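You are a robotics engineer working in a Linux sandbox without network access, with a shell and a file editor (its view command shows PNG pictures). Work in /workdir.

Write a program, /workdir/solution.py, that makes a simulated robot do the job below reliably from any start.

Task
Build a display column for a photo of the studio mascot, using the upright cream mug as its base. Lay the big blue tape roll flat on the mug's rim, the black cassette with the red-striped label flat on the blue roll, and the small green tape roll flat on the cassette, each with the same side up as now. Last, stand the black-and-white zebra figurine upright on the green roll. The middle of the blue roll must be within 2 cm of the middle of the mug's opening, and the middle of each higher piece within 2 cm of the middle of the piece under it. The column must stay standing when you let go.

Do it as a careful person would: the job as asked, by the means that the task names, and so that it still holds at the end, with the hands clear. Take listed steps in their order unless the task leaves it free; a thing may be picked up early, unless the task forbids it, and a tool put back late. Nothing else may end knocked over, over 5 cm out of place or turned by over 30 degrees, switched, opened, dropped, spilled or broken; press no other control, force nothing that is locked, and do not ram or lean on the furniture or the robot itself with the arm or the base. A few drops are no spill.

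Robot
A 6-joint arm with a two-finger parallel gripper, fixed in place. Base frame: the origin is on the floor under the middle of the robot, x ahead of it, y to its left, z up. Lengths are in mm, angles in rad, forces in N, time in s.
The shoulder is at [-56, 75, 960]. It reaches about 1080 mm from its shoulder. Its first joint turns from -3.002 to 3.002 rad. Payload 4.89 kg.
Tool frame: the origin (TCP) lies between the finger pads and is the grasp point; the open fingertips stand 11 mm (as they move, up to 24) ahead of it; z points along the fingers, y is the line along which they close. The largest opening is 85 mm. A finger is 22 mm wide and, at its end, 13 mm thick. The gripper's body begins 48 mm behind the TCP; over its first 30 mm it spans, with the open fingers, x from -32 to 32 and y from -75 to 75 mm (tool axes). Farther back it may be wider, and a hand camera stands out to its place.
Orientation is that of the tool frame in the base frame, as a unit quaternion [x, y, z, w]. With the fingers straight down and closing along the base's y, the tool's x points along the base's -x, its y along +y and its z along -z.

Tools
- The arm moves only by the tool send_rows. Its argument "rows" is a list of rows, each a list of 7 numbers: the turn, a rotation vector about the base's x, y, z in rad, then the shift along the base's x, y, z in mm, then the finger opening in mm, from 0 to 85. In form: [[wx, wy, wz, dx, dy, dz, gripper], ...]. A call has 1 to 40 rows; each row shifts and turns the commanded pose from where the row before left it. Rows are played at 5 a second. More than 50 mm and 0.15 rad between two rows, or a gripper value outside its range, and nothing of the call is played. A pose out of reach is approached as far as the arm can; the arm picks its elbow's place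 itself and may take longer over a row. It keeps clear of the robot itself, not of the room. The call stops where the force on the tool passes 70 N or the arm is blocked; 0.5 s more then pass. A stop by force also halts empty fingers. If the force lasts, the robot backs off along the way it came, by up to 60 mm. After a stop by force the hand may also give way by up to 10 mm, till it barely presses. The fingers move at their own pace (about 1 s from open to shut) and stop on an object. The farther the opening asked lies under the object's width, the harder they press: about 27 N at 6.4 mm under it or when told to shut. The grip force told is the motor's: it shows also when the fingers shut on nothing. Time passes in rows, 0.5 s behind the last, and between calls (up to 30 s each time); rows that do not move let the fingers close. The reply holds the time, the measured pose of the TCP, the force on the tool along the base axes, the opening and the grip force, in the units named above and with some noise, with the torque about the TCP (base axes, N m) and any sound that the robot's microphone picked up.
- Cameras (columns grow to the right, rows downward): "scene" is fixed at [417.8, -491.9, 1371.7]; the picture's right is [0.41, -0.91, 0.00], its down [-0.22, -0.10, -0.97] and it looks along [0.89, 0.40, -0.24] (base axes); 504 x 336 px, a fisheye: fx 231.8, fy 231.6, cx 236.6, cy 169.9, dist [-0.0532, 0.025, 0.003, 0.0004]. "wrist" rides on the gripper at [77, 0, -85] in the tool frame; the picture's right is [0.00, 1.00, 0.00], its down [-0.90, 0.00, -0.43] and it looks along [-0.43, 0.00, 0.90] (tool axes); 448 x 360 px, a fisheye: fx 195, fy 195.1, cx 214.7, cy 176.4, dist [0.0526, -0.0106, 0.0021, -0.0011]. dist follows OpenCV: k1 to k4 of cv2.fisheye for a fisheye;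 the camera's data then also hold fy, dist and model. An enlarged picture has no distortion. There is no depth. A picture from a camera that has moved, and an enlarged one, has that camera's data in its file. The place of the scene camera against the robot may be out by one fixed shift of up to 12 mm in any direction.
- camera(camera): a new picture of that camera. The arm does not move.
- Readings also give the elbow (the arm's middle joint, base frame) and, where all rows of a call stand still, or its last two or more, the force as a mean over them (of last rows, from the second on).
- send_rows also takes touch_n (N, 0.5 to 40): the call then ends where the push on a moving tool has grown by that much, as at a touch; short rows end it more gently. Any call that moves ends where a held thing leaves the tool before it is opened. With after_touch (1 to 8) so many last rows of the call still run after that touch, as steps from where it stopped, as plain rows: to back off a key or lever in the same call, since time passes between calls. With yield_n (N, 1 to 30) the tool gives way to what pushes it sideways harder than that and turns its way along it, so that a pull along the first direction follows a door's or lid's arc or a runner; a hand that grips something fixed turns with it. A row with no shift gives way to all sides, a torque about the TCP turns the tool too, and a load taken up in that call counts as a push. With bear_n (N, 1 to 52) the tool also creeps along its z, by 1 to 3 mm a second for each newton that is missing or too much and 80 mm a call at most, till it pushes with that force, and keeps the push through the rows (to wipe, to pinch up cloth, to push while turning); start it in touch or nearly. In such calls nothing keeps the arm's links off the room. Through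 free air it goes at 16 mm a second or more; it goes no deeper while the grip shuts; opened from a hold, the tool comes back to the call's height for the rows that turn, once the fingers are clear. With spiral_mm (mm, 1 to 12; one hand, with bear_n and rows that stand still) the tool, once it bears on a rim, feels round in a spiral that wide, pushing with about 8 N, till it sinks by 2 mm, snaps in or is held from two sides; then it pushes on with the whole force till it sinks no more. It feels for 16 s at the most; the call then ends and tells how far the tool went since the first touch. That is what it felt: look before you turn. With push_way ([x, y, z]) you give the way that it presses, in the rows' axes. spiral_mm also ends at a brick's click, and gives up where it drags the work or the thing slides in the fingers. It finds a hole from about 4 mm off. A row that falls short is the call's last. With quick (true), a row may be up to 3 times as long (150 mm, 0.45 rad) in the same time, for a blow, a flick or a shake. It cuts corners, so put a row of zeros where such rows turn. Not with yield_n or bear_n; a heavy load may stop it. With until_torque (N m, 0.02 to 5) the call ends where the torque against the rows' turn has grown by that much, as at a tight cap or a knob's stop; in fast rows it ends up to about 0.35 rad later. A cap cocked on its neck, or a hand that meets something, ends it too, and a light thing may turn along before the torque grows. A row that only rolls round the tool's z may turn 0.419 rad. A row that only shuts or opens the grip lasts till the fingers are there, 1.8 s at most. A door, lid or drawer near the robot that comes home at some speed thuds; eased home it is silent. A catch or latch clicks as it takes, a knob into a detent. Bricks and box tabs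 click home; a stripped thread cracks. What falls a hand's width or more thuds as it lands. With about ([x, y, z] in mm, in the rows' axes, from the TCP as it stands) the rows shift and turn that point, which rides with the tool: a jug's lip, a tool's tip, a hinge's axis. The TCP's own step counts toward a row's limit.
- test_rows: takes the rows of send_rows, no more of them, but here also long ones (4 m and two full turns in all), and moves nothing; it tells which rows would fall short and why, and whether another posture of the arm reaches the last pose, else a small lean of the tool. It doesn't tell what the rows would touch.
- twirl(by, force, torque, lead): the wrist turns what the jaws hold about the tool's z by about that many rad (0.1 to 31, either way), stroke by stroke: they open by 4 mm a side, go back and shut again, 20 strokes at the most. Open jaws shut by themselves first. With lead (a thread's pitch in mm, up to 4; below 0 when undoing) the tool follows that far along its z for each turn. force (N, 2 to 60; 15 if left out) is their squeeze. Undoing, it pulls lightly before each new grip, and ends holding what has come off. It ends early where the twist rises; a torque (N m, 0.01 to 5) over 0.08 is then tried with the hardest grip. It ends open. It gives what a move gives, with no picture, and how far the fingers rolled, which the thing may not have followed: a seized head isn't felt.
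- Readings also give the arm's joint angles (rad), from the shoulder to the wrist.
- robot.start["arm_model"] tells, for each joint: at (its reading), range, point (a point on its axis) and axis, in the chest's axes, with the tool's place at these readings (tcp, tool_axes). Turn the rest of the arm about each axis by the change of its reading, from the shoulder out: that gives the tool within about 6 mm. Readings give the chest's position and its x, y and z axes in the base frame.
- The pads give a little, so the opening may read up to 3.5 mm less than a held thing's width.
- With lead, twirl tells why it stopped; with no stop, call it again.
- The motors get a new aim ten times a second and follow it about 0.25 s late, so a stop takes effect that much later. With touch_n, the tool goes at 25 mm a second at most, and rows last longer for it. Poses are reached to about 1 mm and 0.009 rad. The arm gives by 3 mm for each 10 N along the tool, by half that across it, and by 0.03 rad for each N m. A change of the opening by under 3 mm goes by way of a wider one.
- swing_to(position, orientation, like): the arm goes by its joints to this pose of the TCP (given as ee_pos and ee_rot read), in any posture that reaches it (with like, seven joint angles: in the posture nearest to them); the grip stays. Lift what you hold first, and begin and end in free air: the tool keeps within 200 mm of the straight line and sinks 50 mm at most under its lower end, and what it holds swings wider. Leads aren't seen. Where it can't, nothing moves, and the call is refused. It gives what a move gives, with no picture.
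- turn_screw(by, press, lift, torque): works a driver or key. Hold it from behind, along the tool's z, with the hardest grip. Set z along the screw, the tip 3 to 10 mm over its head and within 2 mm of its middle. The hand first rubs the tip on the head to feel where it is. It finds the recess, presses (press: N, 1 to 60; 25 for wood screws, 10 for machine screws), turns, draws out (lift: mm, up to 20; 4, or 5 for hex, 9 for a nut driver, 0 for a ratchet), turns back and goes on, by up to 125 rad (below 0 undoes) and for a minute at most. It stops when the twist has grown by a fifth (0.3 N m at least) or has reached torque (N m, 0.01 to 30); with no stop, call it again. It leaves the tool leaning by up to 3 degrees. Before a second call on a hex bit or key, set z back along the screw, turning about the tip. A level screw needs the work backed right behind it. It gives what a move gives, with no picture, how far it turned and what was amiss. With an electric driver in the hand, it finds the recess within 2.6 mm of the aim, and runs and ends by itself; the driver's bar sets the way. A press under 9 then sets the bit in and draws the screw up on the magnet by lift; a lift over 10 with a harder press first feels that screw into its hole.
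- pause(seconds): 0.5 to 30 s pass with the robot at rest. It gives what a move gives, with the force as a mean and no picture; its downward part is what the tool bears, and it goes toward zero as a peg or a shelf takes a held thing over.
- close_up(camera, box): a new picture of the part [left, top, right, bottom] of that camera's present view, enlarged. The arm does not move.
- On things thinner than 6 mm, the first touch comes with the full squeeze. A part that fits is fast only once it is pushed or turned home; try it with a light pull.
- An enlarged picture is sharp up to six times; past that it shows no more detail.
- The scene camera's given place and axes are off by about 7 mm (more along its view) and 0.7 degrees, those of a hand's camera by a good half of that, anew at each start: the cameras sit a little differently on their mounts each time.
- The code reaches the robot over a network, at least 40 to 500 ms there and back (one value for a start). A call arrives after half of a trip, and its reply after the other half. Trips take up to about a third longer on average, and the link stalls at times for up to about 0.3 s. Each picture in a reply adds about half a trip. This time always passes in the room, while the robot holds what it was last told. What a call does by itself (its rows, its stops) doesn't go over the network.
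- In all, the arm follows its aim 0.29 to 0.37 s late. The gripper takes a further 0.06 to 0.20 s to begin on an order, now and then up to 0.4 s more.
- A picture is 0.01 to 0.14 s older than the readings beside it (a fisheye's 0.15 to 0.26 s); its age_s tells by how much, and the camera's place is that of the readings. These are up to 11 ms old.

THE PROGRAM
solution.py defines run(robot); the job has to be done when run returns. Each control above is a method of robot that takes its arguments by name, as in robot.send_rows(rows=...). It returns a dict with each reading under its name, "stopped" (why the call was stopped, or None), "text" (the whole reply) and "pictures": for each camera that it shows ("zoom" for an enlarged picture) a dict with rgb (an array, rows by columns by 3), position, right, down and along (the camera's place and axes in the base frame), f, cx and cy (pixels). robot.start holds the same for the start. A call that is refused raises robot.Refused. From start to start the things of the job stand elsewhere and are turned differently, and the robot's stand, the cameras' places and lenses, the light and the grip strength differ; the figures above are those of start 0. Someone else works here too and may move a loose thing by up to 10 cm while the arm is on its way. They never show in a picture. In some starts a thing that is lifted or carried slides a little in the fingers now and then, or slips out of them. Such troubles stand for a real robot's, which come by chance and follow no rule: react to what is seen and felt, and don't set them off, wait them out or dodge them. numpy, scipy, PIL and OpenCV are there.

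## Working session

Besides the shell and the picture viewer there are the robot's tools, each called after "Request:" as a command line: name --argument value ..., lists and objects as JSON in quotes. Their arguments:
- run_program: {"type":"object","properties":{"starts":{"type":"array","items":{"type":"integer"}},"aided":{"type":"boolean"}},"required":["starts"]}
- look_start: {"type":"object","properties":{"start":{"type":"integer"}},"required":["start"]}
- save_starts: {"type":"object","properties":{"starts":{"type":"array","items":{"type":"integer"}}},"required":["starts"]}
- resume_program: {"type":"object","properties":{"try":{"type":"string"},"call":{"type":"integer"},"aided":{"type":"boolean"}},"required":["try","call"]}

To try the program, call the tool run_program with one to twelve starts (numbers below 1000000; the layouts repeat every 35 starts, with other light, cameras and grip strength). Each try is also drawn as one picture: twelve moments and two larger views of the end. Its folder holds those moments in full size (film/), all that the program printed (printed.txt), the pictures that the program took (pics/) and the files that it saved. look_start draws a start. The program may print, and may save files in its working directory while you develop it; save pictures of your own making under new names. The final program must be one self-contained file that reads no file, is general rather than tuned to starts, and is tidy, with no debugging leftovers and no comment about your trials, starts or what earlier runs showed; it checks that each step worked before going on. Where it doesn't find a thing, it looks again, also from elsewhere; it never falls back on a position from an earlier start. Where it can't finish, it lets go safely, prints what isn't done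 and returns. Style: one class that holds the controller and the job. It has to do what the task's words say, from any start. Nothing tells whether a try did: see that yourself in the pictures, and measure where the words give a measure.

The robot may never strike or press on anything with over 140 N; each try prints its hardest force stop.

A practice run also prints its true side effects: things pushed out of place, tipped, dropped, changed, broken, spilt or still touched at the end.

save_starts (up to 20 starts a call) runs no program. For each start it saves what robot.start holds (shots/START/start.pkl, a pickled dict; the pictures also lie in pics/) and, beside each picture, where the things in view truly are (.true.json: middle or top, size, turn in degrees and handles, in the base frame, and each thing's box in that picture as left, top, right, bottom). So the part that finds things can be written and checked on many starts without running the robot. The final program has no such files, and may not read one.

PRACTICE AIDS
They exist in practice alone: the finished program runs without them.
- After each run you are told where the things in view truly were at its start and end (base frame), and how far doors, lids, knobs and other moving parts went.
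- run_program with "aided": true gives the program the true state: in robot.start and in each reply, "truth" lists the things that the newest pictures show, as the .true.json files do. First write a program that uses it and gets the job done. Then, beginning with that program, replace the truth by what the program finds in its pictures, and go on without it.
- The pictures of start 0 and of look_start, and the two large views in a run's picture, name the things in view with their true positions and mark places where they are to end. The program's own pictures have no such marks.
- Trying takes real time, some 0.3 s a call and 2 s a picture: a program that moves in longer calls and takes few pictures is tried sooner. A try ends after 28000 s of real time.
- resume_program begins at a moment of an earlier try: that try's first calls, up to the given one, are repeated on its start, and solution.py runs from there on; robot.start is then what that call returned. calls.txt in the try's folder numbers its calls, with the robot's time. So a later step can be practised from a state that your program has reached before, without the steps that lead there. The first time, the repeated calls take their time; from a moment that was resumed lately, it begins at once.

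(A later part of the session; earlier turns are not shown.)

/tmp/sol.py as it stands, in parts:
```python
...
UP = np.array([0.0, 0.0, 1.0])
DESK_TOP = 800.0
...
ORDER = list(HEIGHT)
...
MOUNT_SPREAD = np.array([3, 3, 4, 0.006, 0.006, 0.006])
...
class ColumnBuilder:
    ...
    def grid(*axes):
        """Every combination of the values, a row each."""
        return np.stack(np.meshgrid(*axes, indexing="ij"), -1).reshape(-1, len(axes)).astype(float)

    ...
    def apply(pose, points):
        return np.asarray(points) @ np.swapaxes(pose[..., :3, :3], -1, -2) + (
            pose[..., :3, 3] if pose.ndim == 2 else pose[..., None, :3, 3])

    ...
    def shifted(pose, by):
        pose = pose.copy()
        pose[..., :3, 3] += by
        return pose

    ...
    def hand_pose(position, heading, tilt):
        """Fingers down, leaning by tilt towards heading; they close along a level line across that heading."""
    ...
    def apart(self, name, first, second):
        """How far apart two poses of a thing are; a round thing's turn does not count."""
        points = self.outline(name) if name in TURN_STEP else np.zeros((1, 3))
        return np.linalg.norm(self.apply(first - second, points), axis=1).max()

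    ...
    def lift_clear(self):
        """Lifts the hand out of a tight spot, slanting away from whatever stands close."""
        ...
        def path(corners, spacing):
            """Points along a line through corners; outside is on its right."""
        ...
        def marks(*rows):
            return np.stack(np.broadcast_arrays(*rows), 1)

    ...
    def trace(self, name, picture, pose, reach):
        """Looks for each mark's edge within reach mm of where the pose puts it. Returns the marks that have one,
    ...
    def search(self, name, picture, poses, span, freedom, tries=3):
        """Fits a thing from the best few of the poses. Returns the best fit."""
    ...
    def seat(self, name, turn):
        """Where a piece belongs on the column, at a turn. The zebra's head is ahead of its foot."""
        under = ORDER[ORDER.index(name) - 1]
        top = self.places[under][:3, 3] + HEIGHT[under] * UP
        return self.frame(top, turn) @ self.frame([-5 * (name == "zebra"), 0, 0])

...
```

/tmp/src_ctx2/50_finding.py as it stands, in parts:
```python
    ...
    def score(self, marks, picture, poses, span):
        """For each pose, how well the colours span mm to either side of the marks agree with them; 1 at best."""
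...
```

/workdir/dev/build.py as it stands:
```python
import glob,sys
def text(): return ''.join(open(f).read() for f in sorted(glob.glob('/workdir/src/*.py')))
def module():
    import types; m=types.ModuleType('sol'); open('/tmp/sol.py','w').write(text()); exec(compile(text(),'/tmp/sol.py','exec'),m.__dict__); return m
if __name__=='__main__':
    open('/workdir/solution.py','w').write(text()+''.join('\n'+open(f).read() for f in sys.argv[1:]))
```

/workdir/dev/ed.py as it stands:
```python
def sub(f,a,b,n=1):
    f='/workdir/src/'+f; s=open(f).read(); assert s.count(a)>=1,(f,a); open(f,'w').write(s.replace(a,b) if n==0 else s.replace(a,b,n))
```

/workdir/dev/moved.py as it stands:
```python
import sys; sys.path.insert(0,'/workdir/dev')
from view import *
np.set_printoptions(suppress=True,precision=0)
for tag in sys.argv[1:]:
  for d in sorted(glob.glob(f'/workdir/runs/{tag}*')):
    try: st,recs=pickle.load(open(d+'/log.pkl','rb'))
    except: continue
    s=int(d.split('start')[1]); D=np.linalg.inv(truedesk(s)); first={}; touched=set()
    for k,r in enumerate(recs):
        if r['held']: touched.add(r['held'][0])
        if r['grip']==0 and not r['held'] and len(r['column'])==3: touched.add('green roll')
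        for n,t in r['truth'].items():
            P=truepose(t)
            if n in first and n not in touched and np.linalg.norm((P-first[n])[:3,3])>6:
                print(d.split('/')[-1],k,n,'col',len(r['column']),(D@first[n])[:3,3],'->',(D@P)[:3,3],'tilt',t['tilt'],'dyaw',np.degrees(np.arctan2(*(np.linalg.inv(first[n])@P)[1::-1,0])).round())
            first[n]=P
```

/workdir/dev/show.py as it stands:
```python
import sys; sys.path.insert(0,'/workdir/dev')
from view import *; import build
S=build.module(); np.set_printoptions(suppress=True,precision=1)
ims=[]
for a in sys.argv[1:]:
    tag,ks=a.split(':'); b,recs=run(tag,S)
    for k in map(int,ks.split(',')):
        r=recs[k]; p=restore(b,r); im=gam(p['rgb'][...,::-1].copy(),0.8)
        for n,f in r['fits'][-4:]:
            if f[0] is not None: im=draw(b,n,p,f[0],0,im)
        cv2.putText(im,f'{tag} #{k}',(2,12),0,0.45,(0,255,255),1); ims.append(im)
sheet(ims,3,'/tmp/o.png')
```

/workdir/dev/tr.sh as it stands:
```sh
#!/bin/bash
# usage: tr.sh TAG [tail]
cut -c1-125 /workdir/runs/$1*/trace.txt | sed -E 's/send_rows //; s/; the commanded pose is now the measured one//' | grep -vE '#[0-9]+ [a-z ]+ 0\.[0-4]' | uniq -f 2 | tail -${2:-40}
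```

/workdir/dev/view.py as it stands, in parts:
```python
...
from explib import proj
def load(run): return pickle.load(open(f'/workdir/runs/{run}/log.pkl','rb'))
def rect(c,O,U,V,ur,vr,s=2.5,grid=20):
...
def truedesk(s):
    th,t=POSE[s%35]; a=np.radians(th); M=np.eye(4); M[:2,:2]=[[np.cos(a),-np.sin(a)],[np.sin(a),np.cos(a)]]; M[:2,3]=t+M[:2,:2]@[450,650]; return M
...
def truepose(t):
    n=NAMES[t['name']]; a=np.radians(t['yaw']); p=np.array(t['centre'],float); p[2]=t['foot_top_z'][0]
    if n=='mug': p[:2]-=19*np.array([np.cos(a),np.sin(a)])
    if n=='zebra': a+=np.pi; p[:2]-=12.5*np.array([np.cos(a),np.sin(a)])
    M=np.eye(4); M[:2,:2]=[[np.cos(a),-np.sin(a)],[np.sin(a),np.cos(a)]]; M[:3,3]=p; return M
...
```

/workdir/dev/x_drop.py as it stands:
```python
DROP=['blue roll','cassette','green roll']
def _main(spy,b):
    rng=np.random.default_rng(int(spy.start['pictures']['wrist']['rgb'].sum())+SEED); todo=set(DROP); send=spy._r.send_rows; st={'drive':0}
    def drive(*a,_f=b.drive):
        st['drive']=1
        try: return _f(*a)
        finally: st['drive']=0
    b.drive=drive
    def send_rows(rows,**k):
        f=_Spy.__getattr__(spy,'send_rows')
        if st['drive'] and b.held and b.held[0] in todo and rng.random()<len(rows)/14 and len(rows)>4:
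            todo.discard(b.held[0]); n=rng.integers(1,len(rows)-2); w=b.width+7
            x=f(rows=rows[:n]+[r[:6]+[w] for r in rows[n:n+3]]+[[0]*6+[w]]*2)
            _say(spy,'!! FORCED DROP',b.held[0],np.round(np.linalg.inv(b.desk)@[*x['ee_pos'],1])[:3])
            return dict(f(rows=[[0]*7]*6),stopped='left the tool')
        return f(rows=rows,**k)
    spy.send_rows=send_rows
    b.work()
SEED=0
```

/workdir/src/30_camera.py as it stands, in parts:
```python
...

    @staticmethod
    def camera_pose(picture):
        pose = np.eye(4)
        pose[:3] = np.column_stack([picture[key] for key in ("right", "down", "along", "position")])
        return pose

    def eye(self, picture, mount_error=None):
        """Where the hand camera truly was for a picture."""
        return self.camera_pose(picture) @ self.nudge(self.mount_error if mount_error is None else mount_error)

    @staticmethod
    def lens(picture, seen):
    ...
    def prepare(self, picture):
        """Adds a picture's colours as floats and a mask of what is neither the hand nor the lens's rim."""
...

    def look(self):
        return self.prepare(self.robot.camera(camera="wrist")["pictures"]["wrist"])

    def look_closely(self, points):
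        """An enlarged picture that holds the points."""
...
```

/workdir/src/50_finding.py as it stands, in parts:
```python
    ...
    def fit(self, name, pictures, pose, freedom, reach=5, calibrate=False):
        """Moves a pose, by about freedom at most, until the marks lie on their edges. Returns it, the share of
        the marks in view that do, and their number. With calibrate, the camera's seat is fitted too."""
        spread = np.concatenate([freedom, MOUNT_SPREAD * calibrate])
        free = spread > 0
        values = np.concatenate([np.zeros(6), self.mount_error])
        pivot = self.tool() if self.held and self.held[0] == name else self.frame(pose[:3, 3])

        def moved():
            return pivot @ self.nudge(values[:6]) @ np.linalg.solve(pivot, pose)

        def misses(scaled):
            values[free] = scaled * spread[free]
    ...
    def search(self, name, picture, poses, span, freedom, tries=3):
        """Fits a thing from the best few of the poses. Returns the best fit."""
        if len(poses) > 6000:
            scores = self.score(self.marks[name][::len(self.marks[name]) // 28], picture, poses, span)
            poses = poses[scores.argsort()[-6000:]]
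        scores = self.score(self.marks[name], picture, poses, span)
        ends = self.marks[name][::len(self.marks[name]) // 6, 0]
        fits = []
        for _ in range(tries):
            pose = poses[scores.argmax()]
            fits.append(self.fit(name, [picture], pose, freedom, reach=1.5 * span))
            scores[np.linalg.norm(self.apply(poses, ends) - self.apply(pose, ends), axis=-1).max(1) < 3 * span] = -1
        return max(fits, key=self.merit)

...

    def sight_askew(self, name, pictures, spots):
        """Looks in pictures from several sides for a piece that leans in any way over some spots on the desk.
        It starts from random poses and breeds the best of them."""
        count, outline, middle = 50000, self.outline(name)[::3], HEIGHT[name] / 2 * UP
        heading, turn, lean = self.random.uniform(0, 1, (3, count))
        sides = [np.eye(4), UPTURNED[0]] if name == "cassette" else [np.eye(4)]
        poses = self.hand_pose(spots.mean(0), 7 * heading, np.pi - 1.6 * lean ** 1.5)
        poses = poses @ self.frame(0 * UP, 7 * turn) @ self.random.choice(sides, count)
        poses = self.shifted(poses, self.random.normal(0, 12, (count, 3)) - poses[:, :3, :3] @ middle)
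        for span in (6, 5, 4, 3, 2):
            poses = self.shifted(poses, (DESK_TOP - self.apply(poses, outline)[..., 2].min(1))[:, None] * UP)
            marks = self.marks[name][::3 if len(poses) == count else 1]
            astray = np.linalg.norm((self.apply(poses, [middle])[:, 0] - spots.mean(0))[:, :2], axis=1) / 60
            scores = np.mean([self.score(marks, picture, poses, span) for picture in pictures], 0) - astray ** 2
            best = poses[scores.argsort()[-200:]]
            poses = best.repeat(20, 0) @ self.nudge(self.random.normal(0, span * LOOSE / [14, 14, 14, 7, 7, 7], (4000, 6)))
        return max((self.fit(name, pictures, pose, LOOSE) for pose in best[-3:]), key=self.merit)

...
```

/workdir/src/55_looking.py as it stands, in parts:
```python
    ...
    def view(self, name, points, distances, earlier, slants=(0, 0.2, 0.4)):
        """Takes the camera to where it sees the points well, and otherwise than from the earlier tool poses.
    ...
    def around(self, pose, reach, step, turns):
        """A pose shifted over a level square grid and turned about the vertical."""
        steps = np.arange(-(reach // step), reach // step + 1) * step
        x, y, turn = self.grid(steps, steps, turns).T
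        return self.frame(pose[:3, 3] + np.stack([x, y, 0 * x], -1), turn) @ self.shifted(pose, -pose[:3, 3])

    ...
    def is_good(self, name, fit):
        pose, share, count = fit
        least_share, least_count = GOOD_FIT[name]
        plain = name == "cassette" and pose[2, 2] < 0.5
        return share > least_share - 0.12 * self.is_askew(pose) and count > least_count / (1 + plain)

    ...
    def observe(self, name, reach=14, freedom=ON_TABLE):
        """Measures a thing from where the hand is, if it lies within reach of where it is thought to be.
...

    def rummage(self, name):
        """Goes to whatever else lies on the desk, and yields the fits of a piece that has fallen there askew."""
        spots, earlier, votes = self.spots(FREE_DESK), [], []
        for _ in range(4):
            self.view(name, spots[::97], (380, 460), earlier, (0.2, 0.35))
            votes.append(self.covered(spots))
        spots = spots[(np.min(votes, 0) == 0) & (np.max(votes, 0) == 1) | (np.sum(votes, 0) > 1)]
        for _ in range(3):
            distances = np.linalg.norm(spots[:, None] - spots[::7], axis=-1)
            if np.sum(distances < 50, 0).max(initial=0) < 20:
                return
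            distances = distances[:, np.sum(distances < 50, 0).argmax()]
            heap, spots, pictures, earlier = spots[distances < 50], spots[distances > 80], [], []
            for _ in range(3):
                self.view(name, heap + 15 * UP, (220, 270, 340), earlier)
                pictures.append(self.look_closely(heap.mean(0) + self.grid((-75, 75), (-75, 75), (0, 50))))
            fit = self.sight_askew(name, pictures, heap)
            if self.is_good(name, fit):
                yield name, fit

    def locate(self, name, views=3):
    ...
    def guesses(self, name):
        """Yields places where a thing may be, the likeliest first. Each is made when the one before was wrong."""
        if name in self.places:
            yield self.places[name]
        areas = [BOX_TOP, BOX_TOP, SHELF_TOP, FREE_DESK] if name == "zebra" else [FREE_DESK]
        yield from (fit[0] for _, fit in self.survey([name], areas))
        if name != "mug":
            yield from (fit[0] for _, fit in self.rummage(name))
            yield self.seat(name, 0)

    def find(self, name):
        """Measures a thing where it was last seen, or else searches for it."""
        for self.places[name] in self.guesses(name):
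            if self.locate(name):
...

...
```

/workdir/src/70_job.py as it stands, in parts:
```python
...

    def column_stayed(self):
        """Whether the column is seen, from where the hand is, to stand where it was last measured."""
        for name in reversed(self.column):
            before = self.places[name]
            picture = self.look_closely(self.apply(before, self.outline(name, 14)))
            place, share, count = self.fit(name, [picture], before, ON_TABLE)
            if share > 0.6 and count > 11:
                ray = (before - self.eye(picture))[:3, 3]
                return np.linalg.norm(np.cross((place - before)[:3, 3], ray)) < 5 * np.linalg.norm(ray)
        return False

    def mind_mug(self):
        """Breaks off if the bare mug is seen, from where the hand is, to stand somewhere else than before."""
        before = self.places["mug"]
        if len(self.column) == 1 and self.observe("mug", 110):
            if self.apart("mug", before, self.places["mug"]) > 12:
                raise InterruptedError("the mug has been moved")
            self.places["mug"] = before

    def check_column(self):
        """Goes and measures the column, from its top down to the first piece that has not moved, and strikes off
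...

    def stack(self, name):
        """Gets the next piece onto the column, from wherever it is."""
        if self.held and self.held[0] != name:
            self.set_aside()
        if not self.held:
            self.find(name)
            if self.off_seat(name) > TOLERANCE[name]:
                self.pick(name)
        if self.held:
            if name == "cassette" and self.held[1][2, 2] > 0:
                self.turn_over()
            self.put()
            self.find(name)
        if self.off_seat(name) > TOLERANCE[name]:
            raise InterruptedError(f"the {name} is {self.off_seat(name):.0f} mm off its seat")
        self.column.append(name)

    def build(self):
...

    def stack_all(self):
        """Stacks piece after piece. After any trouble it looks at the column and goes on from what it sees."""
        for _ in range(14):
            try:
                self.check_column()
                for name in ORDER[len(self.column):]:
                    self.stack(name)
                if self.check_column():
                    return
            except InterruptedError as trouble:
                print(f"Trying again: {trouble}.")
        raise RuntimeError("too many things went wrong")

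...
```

```bash
cd /workdir/dev; for s in 38 39 40 44; do echo "== $s"; grep -n "FORCED" ../runs/031_start$s/trace.txt; ./tr.sh 031_start$s 400 | tac | sed '/FORCED/q' | tac | head -30; done; python3 moved.py 031; grep -h -B3 -A3 "left the tool" ../runs/031_start35/trace.txt | cut -c1-140
```

```text
== 38
47:43 113 !! FORCED DROP blue roll [ 104. -424. 1001.]
43 113 !! FORCED DROP blue roll [ 104. -424. 1001.]
44 116 check_column
44 116 locate mug
47 118   #22 mug 0.51 32 err [-93.0, 15.1, 0.0] tilt 0.0/0
53 134 survey
58 141   #30 mug 0.88 7 err [170.9, -405.7, 0.0] tilt 0.0/0
67 150   #38 mug 0.53 17 err [490.8, 111.3, 0.0] tilt 0.0/0
69 159   #39 mug 1.0 12 err [-3.2, -1.2, 0.0] tilt 0.0/0
74 159 stand_clear
75 170 end cpu 49
== 39
38:36 100 !! FORCED DROP blue roll [ 165. -345.  950.]
76:85 210 !! FORCED DROP cassette [ 125. -150.  969.]
116:142 369 !! FORCED DROP green roll [  45. -529.  965.]
142 369 !! FORCED DROP green roll [  45. -529.  965.]
143 373 check_column
143 373 locate cassette
144 375 !! stopped in row 5: the held thing left the tool [299.5, -328.
146 378   #53 cassette 0.64 48 err [0.3, 0.5, 0.0] tilt 0.0/0
147 378   #54 cassette 0.62 47 err [-0.1, 0.7, 0.0] tilt 0.0/0
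147 378   #54 cassette 0.56 14 err [-119.1, 119.5, 8.7] tilt 180.0/0
147 378   #54 cassette 0.56 14 err [-119.3, 119.5, 8.7] tilt 180.0/0
149 388   #55 cassette 0.67 52 err [0.4, 0.3, 0.0] tilt 0.0/0
150 388   #56 cassette 0.6 74 err [121.2, -128.5, 0.0] tilt 0.0/0
150 388   #56 cassette 0.62 25 err [127.6, -109.0, 8.7] tilt 180.0/0
150 388   #56 cassette 0.62 25 err [127.5, -109.2, 8.7] tilt 180.0/0
152 398   #57 cassette 0.62 48 err [0.2, 0.3, 0.0] tilt 0.0/0
153 398   #58 cassette 0.65 50 err [0.3, 0.4, 0.0] tilt 0.0/0
153 398   #58 cassette 0.62 23 err [75.6, -87.1, 8.7] tilt 180.0/0
153 398 locate blue roll
162 420 locate mug
171 439 survey
173 445   #71 mug 0.55 17 err [-58.3, -43.6, 0.0] tilt 0.0/0
180 455   #77 mug 0.69 20 err [-2.3, 2.6, 0.0] tilt 0.0/0
184 455   #81 mug 0.78 7 err [333.5, -152.8, 0.0] tilt 0.0/0
185 455 locate mug
194 477   #88 mug 0.52 22 err [-16.6, -20.9, 0.0] tilt 0.0/0
196 484   #89 mug 1.0 8 err [-16.9, 26.7, 0.0] tilt 0.0/0
201 484 stand_clear
202 494 end cpu 107
== 40
50:49 126 !! FORCED DROP blue roll [ 219. -396.  939.]
49 126 !! FORCED DROP blue roll [ 219. -396.  939.]
50 128 check_column
50 128 locate mug
60 153   #31 mug 0.77 33 err [-128.2, -9.6, 0.0] tilt 0.0/0
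60 153 locate mug
63 157   #33 mug 0.97 56 err [-165.9, -13.9, 0.0] tilt 0.0/0
63 157 locate mug
65 161   #34 mug 1.0 56 err [-177.6, -14.1, 0.0] tilt 0.0/0
65 161 stack blue roll
65 161 locate blue roll
68 165   #36 blue roll 0.52 46 err [184.0, 11.3, 0.0] tilt 0.0/180
74 178 survey
95 202 rummage blue roll
121 289 locate blue roll
130 310 stand_clear
131 317 end cpu 89
== 44
37:37 89 !! FORCED DROP blue roll [ 106. -491.  938.]
37 89 !! FORCED DROP blue roll [ 106. -491.  938.]
38 91 check_column
38 91 locate mug
42 97   #20 mug 0.97 37 err [60.3, 80.4, 0.0] tilt 0.0/0
42 97 locate mug
47 106   #23 mug 1.0 56 err [73.5, 95.4, 0.0] tilt 0.0/0
47 106 stack blue roll
47 106 locate blue roll
50 109   #25 blue roll 0.55 46 err [-75.8, -112.7, 0.0] tilt 0.0/180
56 123   #29 blue roll 0.55 46 err [-79.2, -110.5, 0.0] tilt 0.0/180
56 123 survey
77 144 rummage blue roll
100 202 locate blue roll
109 222 stand_clear
110 228 end cpu 69
031_start44 19 mug col 1 [  73. -502.  800.] -> [  63. -537.  800.] tilt 0 dyaw -30.0
59 129 put
60 129   #28 blue roll 1.0 54 err [0.5, -0.3, -0.6] tilt 0.7/0
60 129 hover
61 132 !! send_rows stopped in row 5: the held thing left the tool; the commanded pose is now the measured one [585.3, 318.9, 949.3] 0.1 [-0
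61 132 check_column
61 132 locate mug
63 135   #29 mug 1.0 56 err [-0.6, 0.6, 0.0] tilt 0.0/0
```

```bash
cd /workdir/dev; cat > /tmp/sl.py <<'E'
import sys,glob,pickle,re,numpy as np
sys.path.insert(0,'/workdir/dev')
from view import *
np.set_printoptions(suppress=True,precision=0)
for d in sorted(glob.glob('/workdir/runs/0[123]*')):
    try: L=open(d+'/trace.txt').read().split('\n')
    except: continue
    ev=[(int(l.split()[0]),l) for l in L if 'left the tool' in l or 'FORCED' in l]
    if not ev: continue
    try: st,recs=pickle.load(open(d+'/log.pkl','rb'))[:2]
    except: print(d,'nolog'); continue
    D=np.linalg.inv(truedesk(int(d.split('start')[1])))
    for n,l in ev:
        b=[r for r in recs if r['call']<=n]
        if not b or not b[-1]['held']: continue
        name=b[-1]['held'][0]; t0=b[-1]['truth'][name]
        aft=[r for r in recs if r['call']>n and not r['held']][:6]
        if not aft: continue
        t=aft[-1]['truth'][name]
        m=re.search(r'\[([-\d., ]+)\]',l); p=np.array([float(x) for x in m.group(1).replace(',',' ').split()])
        if 'FORCED' not in l: p=(D@[*p,1])[:3]
        print(d.split('/')[-1],'F' if 'FORCED' in l else 'real',name,'tcp',p,'->',(D@[*t['centre'],1])[:3],'tilt',t['tilt'])
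E
python3 /tmp/sl.py; python3 show.py 031_start40:22,31,33,34,36 031_start44:19,20,25
```

```text
015_start11 real cassette tcp [ 129. -434.  998.] -> [ 126. -316.  804.] tilt 0
015_start27 real cassette tcp [ 139. -256.  900.] -> [  69. -540.  924.] tilt 0
/workdir/runs/020_start23 nolog
020_start9 real blue roll tcp [ 138. -333.  870.] -> [  75. -502.  907.] tilt 0
/workdir/runs/021_start19 nolog
/workdir/runs/023_start21 nolog
023_start30 real cassette tcp [ 147. -344.  975.] -> [ 120. -522.  924.] tilt 0
023_start30 real cassette tcp [ 110. -526.  972.] -> [ 120. -522.  924.] tilt 0
/workdir/runs/024_start21 nolog
024_start7 real cassette tcp [ 124. -482. 1021.] -> [ 150. -467.  804.] tilt 180
029_start10 real cassette tcp [  76. -315.  919.] -> [  98. -502.  924.] tilt 0
031_start35 F blue roll tcp [ 138. -428.  958.] -> [ 176. -356.  812.] tilt 0
031_start35 real blue roll tcp [ 135. -331.  949.] -> [ 161. -343.  812.] tilt 0
031_start35 F cassette tcp [  94. -131.  967.] -> [ 113. -523.  924.] tilt 0
031_start35 F green roll tcp [ 171. -390.  978.] -> [ 181. -317.  809.] tilt 0
031_start38 F blue roll tcp [ 104. -424. 1001.] -> [  45. -467.  907.] tilt 0
031_start39 F blue roll tcp [ 165. -345.  950.] -> [ 121. -341.  812.] tilt 0
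031_start39 F cassette tcp [ 125. -150.  969.] -> [  57. -521.  924.] tilt 0
031_start39 F green roll tcp [  45. -529.  965.] -> [  70. -539.  938.] tilt 0
031_start39 real green roll tcp [  44. -521.  976.] -> [  70. -539.  938.] tilt 0
031_start40 F blue roll tcp [ 219. -396.  939.] -> [ 138. -498.  812.] tilt 180
031_start44 F blue roll tcp [ 106. -491.  938.] -> [ 142. -438.  812.] tilt 180
```

View /tmp/o.png

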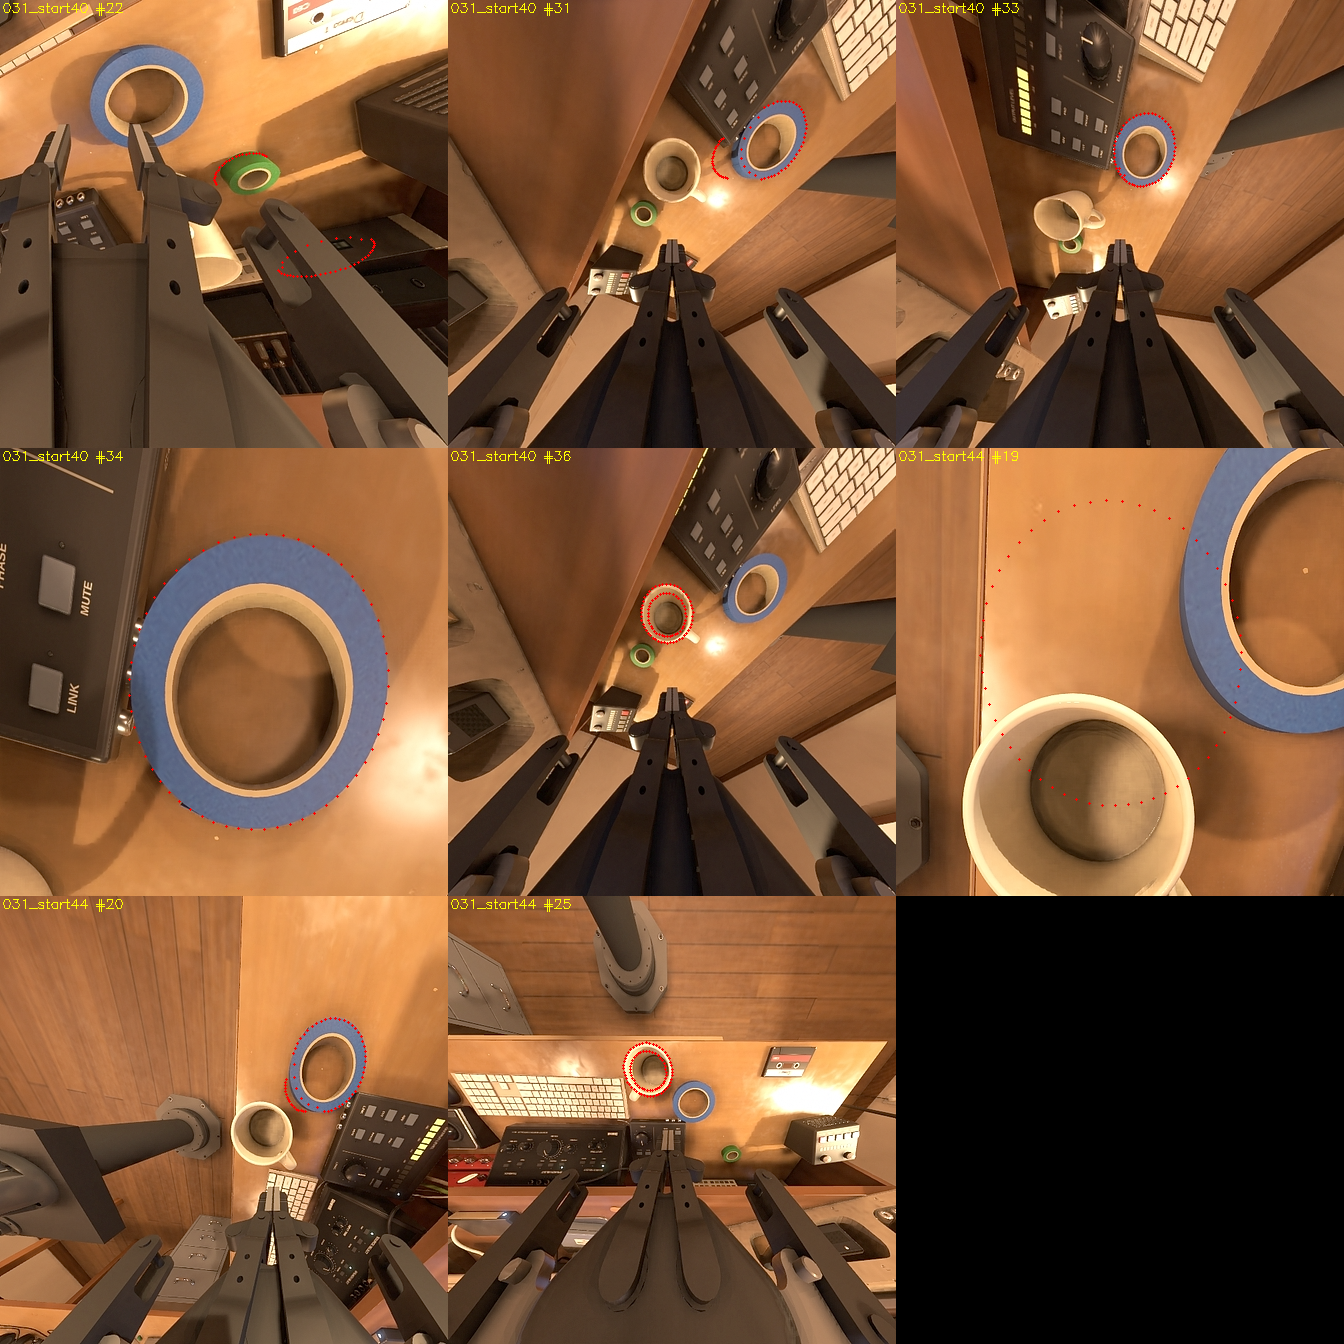

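```bash
cd /workdir/dev; grep -lE "(blue|green) roll.*tilt [0-9.]+/(1[0-9][0-9]|[3-9][0-9])" ../runs/*/trace.txt; for f in ../runs/0[12]*/trace.txt; do grep -H "left the tool" $f | cut -c1-30,95-170; done | head -30; cat > /tmp/v.py <<'E'
import sys,pickle,numpy as np,cv2
out=[]
for a in sys.argv[1:]:
    run,ks=a.split(':'); recs=pickle.load(open(f'/workdir/runs/{run}/log.pkl','rb'))[1]
    for k in ks.split(','):
        im=cv2.resize(recs[int(k)]['pic']['rgb'][...,::-1].copy(),(660,660),interpolation=cv2.INTER_CUBIC); cv2.putText(im,f'{run} {k}',(5,20),0,.6,(0,255,255),2); out.append(im)
while len(out)%2: out.append(out[0]*0)
cv2.imwrite('/tmp/o.png',np.vstack([np.hstack(out[i:i+2]) for i in range(0,len(out),2)]))
E
cp /tmp/v.py v.py; grep -E "#[0-9]+ (blue|green) roll" ../runs/031_start35/trace.txt | cut -c1-60 | awk '{print $3,$4,$7}' | tr '\n' ' '; python3 v.py 031_start40:8,10,34 031_start35:10
```

```text
../runs/031_start40/trace.txt
../runs/031_start44/trace.txt
../runs/015_start0/trace.txt:2l; the commanded pose is now the measured one [556.9, 344.1, 871.7] 0.1 [-0.
../runs/015_start0/trace.txt:8ol; the commanded pose is now the measured one [499.7, 451.9, 861.7] 0.0 [-0
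../runs/015_start11/trace.txt:ool; the commanded pose is now the measured one [669.2, -81.0, 998.0] 0.0 [-
../runs/015_start27/trace.txt:ol; the commanded pose is now the measured one [420.5, 555.0, 900.5] 19.6 [1
../runs/020_start23/trace.txt:ol; the commanded pose is now the measured one [497.7, 188.0, 869.8] 0.1 [-0
../runs/020_start27/trace.txt:ol; the commanded pose is now the measured one [418.8, 402.2, 870.3] 0.2 [0.
../runs/020_start27/trace.txt:ol; the commanded pose is now the measured one [350.6, 603.4, 852.1] 0.0 [-0
../runs/020_start9/trace.txt:2; the commanded pose is now the measured one [687.8, 417.2, 869.9] 0.1 [-0.3
../runs/020_start9/trace.txt:1ool; the commanded pose is now the measured one [748.8, 477.5, 864.0] 0.1 [-
../runs/021_start19/trace.txt:ol; the commanded pose is now the measured one [616.1, -212.7, 978.0] 18.5 [
../runs/021_start23/trace.txt:ool; the commanded pose is now the measured one [518.9, 458.1, 861.4] 0.0 [0
../runs/023_start21/trace.txt:ol; the commanded pose is now the measured one [620.5, -291.6, 985.2] 0.1 [-
../runs/023_start21/trace.txt:ool; the commanded pose is now the measured one [604.2, -147.3, 972.2] 25.2 
../runs/023_start21/trace.txt:tool; the commanded pose is now the measured one [615.7, -238.8, 1040.7] 0.1
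../runs/023_start30/trace.txt:ol; the commanded pose is now the measured one [698.0, 306.3, 974.6] 0.1 [0.
../runs/023_start30/trace.txt:ol; the commanded pose is now the measured one [660.6, 123.7, 971.6] 14.2 [-
../runs/024_start21/trace.txt:ol; the commanded pose is now the measured one [591.2, -236.3, 1050.1] 24.8 
../runs/024_start7/trace.txt:6ol; the commanded pose is now the measured one [701.0, -180.8, 1021.2] 25.3 
../runs/029_start10/trace.txt:ol; the commanded pose is now the measured one [750.8, 6.0, 919.4] 25.2 [0.2
#0 blue 69 #2 blue 88 #5 green 64 #7 blue 88 #8 blue 88 #9 blue 88 #10 blue 88 #10 blue 351 #10 blue 352 #12 blue 88 #14 blue 73 #16 blue 67 #17 blue 59 #18 blue 60 #20 blue 5 #21 blue 88 #22 blue 88 #24 blue 75 #26 blue 67 #27 blue 54 #28 blue 54 #30 blue 88 #32 blue 73 #34 blue 66 #35 blue 54 #36 blue 53 #39 blue 55 #41 blue 56 #42 blue 57 #43 blue 88 #49 blue 88 #55 blue 25 #59 green 64 #60 green 32 #61 green 64 #62 green 63 #63 green 60 #64 green 51 #65 green 51 #67 green 3 #68 green 39 #69 green 64 #70 green 63 #71 green 59 #72 green 43 #72 green 44 #73 green 43 #73 green 44 #75 green 49 #76 green 53 #77 green 64 #84 green 37 
```

View /tmp/o.png

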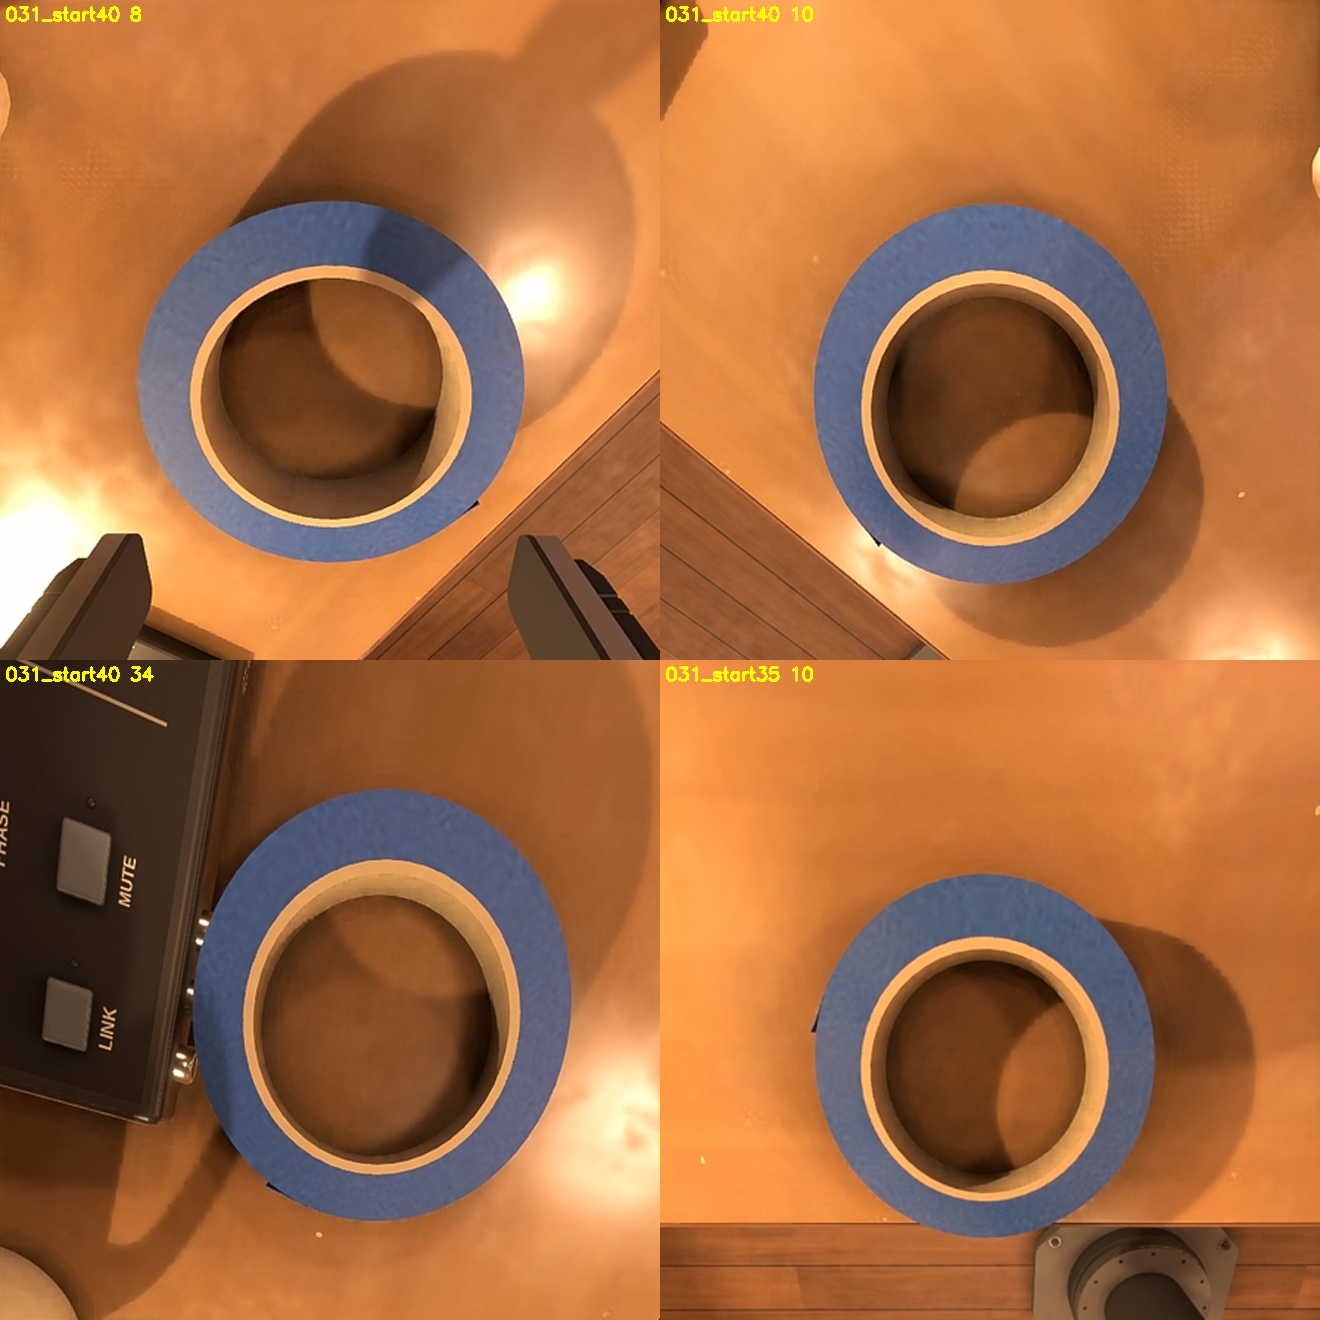

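```bash
cd /workdir; cat > /tmp/e16.py <<'E'
import sys; sys.path.insert(0,'/tmp')
from ed import sub
sub('30_camera.py','''    def look(self):
''','''    @staticmethod
    def masked(name, picture):
        """For the mug, masks all that is blue or green, since that too is paler than the wood."""
        if name != "mug":
            return picture
        red, green, blue = cv2.split(cv2.GaussianBlur(picture["colour"], (0, 0), 1))
        plain = np.float32(np.maximum(green, blue) < 1.1 * red)
        return dict(picture, clear=picture["clear"] * cv2.erode(plain, np.ones((7, 7))))

    def look(self):
''')
sub('50_finding.py','''        spread = np.concatenate([freedom, MOUNT_SPREAD * calibrate])
''','''        pictures = [self.masked(name, picture) for picture in pictures]
        spread = np.concatenate([freedom, MOUNT_SPREAD * calibrate])
''')
sub('50_finding.py','''        if len(poses) > 6000:
            scores = self.score(self.marks[name][::len(self.marks[name]) // 28], picture, poses, span)
            poses = poses[scores.argsort()[-6000:]]
        scores = self.score(self.marks[name], picture, poses, span)
        ends = self.marks[name][::len(self.marks[name]) // 6, 0]
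''','''        marks, masked = self.marks[name], self.masked(name, picture)
        if len(poses) > 6000:
            poses = poses[self.score(marks[::len(marks) // 28], masked, poses, span).argsort()[-6000:]]
        scores, ends = self.score(marks, masked, poses, span), marks[::len(marks) // 6, 0]
''')
sub('70_job.py','''            if self.apart("mug", before, self.places["mug"]) > 12:
                raise InterruptedError("the mug has been moved")
            self.places["mug"] = before
''','''            seen, self.places["mug"] = self.places["mug"], before
            if self.apart("mug", before, seen) > 12:
                self.lift_clear()
                raise InterruptedError("the mug has been moved")
''')
sub('70_job.py','''    def stack(self, name):
''','''    def take_stock(self):
        """Measures the piece that is due, which may have fallen anywhere, and the column unless that lies on it."""
        if not self.held and self.column != ORDER:
            name = ORDER[len(self.column)]
            self.find(name)
            if self.is_on_column(name):
                return
        self.check_column()

    def stack(self, name):
''')
sub('70_job.py','''    def column_stayed(self):
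''','''    def is_on_column(self, name):
        return np.linalg.norm((self.places[name] - self.seat(name, 0))[:3, 3]) < 70

    def column_stayed(self):
''')
sub('70_job.py','''            try:
                self.check_column()
''','''            try:
                self.take_stock()
''')
sub('70_job.py','''        if len(self.column) == 1 and self.observe("mug", 110):
''','''        if len(self.column) == 1 and not self.is_on_column(ORDER[1]) and self.observe("mug", 110):
''')
sub('55_looking.py','''        if name in self.places:
            yield self.places[name]
        areas''','''        place = self.places.get(name)
        if place is not None:
            yield place
            if name != "mug" and np.linalg.norm((place - self.seat(name, 0))[:2, 3]) < 200:
                yield self.seat(name, 0)
                fit = self.examine(name, self.seat(name, 0)[:3, 3])
                if self.is_good(name, fit):
                    yield fit[0]
        areas''')
sub('55_looking.py','''            yield from (fit[0] for _, fit in self.rummage(name))
            yield self.seat(name, 0)
''','''            yield from (fit[0] for fit in self.rummage(name) if self.is_good(name, fit))
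''')
sub('55_looking.py','''            heap, spots, pictures, earlier = spots[distances < 50], spots[distances > 80], [], []
            for _ in range(3):
                self.view(name, heap + 15 * UP, (220, 270, 340), earlier)
                pictures.append(self.look_closely(heap.mean(0) + self.grid((-75, 75), (-75, 75), (0, 50))))
            fit = self.sight_askew(name, pictures, heap)
            if self.is_good(name, fit):
                yield name, fit
''','''            yield self.examine(name, spots[distances < 50].mean(0))
            spots = spots[distances > 80]
''')
sub('55_looking.py','''    def rummage(self, name):
''','''    def examine(self, name, spot):
        """Looks from three sides for a piece that lies in any way about a spot. Returns the best fit."""
        pictures, earlier = [], []
        for _ in range(3):
            self.view(name, spot + self.grid((-30, 0, 30), (-30, 0, 30), [15]), (220, 270, 340), earlier)
            pictures.append(self.look_closely(spot + self.grid((-75, 75), (-75, 75), (0, 50))))
        return self.sight_askew(name, pictures, spot)

    def rummage(self, name):
''')
sub('50_finding.py','''    def sight_askew(self, name, pictures, spots):
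        """Looks in pictures from several sides for a piece that leans in any way over some spots on the desk.
''','''    def sight_askew(self, name, pictures, spot):
        """Looks in pictures from several sides for a piece that leans in any way over a spot on the desk or the column.
''')
sub('50_finding.py','self.hand_pose(spots.mean(0), 7','self.hand_pose(spot, 7')
sub('50_finding.py','''            poses = self.shifted(poses, (DESK_TOP - self.apply(poses, outline)[..., 2].min(1))[:, None] * UP)
''','''            if spot[2] < DESK_TOP + 20:
                poses = self.shifted(poses, (DESK_TOP - self.apply(poses, outline)[..., 2].min(1))[:, None] * UP)
''')
sub('50_finding.py','[:, 0] - spots.mean(0))[:, :2]','[:, 0] - spot)[:, :2]')
E
python3 /tmp/e16.py; cd dev; sed -i 's/w=b.width+7/w=b.width+5/' x_drop.py; python3 build.py x_log.py x_drop.py; cat > /tmp/t.py <<'E'
import sys,pickle,glob,numpy as np
sys.path.insert(0,'/workdir/dev')
from view import *; import build
S=build.module(); np.set_printoptions(precision=1,suppress=True)
def load(run):
    st,recs=pickle.load(open(f'/workdir/runs/{run}/log.pkl','rb'))[:2]
    class R: start=st
    return S.ColumnBuilder(R),recs
def at(b,r):
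    b.reading=r['reading']; b.places=dict(r['places']); b.held=r['held']; b.desk=r['desk']; b.grip=r['grip']; b.width=r['width']; b.column=list(r['column']); b.mount_error=r['mount_error']
    return b.prepare(r['pic'])
if __name__=='__main__':
  for run,ks in (('031_start40',(22,31,33,34)),('031_start44',(20,23)),('031_start38',(22,)),('030_start31',(11,19,20))):
    b,recs=load(run)
    for k in ks:
        p=at(b,recs[k]); b.places.pop('blue roll',None)
        f=b.search('mug',p,b.around(b.places['mug'],130,3.5,[0]),3,S.ON_TABLE)
        print(run,k,round(f[1],2),f[2],(f[0]-truepose(recs[k]['truth']['mug']))[:3,3])
E
cp /tmp/t.py off.py; python3 /tmp/t.py
```

```text
031_start40 22 0.31 4 [-129.1   59.5    0. ]
031_start40 31 0.98 55 [-0.7  1.2  0. ]
031_start40 33 0.9 53 [1.6 1.  0. ]
031_start40 34 0.42 5 [-129.1  -77.1    0. ]
031_start44 20 0.96 55 [-0.   0.2  0. ]
031_start44 23 0.92 22 [-1.  -2.1  0. ]
031_start38 22 0.58 29 [-93.   14.8   0. ]
030_start31 11 1.0 56 [ 0.7 -0.5  0. ]
030_start31 19 0.89 56 [1.3 0.3 0. ]
030_start31 20 0.96 54 [ 1.  -0.2  0. ]
```

```bash
cd /workdir/dev; cat > stats.py <<'E'
import sys,glob,re,numpy as np,collections
T=collections.defaultdict(list); F=collections.defaultdict(list)
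for f in sorted(glob.glob('/workdir/runs/0*/trace.txt')):
    if int(f.split('/')[-2][:3])<int(sys.argv[1]): continue
    for l in open(f):
        m=re.search(r'#\d+ ([a-z ]+) ([\d.]+) (\d+) err \[([^\]]+)\] tilt ([\d.]+)/(\d+)',l)
        if not m: continue
        e=np.linalg.norm([float(x) for x in m[4].split(',')][:2]); n=m[1]+(' up' if float(m[5])>120 else '')
        (T if e<9 else F if e>20 else collections.defaultdict(list))[n].append((float(m[2]),int(m[3])))
for n in T:
    t=np.array(T[n]); print(n,len(t),'true lowest',sorted(x for x in T[n] if x[1]>15)[:12]); print('    false best',sorted(set(F[n]),key=lambda x:-x[0]*x[1]**.5)[:12])
E
python3 stats.py 20; python3 show.py 031_start38:21,22,23 031_start39:53,56,71
```

```text
blue roll 823 true lowest [(0.45, 33), (0.45, 33), (0.46, 34), (0.47, 35), (0.49, 36), (0.49, 36), (0.52, 31), (0.59, 52), (0.61, 54), (0.62, 55), (0.62, 55), (0.68, 60)]
    false best [(0.55, 46), (0.53, 47), (0.52, 46), (0.45, 40), (0.38, 51), (0.43, 38), (0.43, 36), (0.8, 8), (0.73, 8), (0.27, 36), (0.28, 25), (0.55, 6)]
green roll 467 true lowest [(0.4, 16), (0.42, 17), (0.5, 16), (0.52, 21), (0.52, 21), (0.55, 22), (0.57, 23), (0.61, 39), (0.7, 42), (0.72, 29), (0.75, 30), (0.76, 26)]
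    false best [(0.83, 5), (1.0, 3), (0.71, 5), (0.05, 3), (0.0, 0)]
mug 190 true lowest [(0.38, 21), (0.41, 23), (0.43, 24), (0.55, 35), (0.58, 38), (0.59, 38), (0.6, 39), (0.67, 43), (0.68, 44), (0.69, 20), (0.69, 45), (0.69, 45)]
    false best [(1.0, 56), (0.97, 56), (0.97, 37), (0.77, 33), (0.61, 38), (0.59, 37), (0.57, 36), (0.67, 22), (0.53, 34), (1.0, 9), (0.52, 33), (0.52, 32)]
cassette 662 true lowest [(0.2, 21), (0.2, 21), (0.2, 24), (0.21, 23), (0.23, 24), (0.23, 25), (0.23, 28), (0.23, 28), (0.23, 28), (0.23, 28), (0.23, 29), (0.24, 21)]
    false best [(0.67, 83), (0.65, 73), (0.61, 76), (0.69, 59), (0.6, 74), (0.67, 58), (0.76, 41), (0.56, 70), (0.56, 69), (0.82, 31), (0.55, 68), (0.81, 30)]
zebra 391 true lowest [(0.5, 35), (0.52, 32), (0.53, 42), (0.65, 42), (0.67, 43), (0.67, 43), (0.68, 43), (0.69, 44), (0.7, 39), (0.7, 43), (0.7, 44), (0.7, 44)]
    false best [(0.56, 33), (0.56, 30), (0.55, 31), (0.57, 28), (0.55, 30), (0.59, 26), (0.58, 25), (0.52, 25), (0.48, 25), (0.42, 24)]
cassette up 91 true lowest [(0.48, 16), (0.48, 16), (0.48, 19), (0.5, 16), (0.54, 21), (0.55, 16), (0.57, 16), (0.57, 16), (0.57, 16), (0.57, 23), (0.6, 24), (0.6, 24)]
    false best [(1.0, 17), (1.0, 16), (0.9, 18), (0.94, 16), (0.7, 28), (1.0, 13), (0.68, 27), (0.93, 14), (1.0, 12), (0.72, 23), (1.0, 11), (0.65, 26)]
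```

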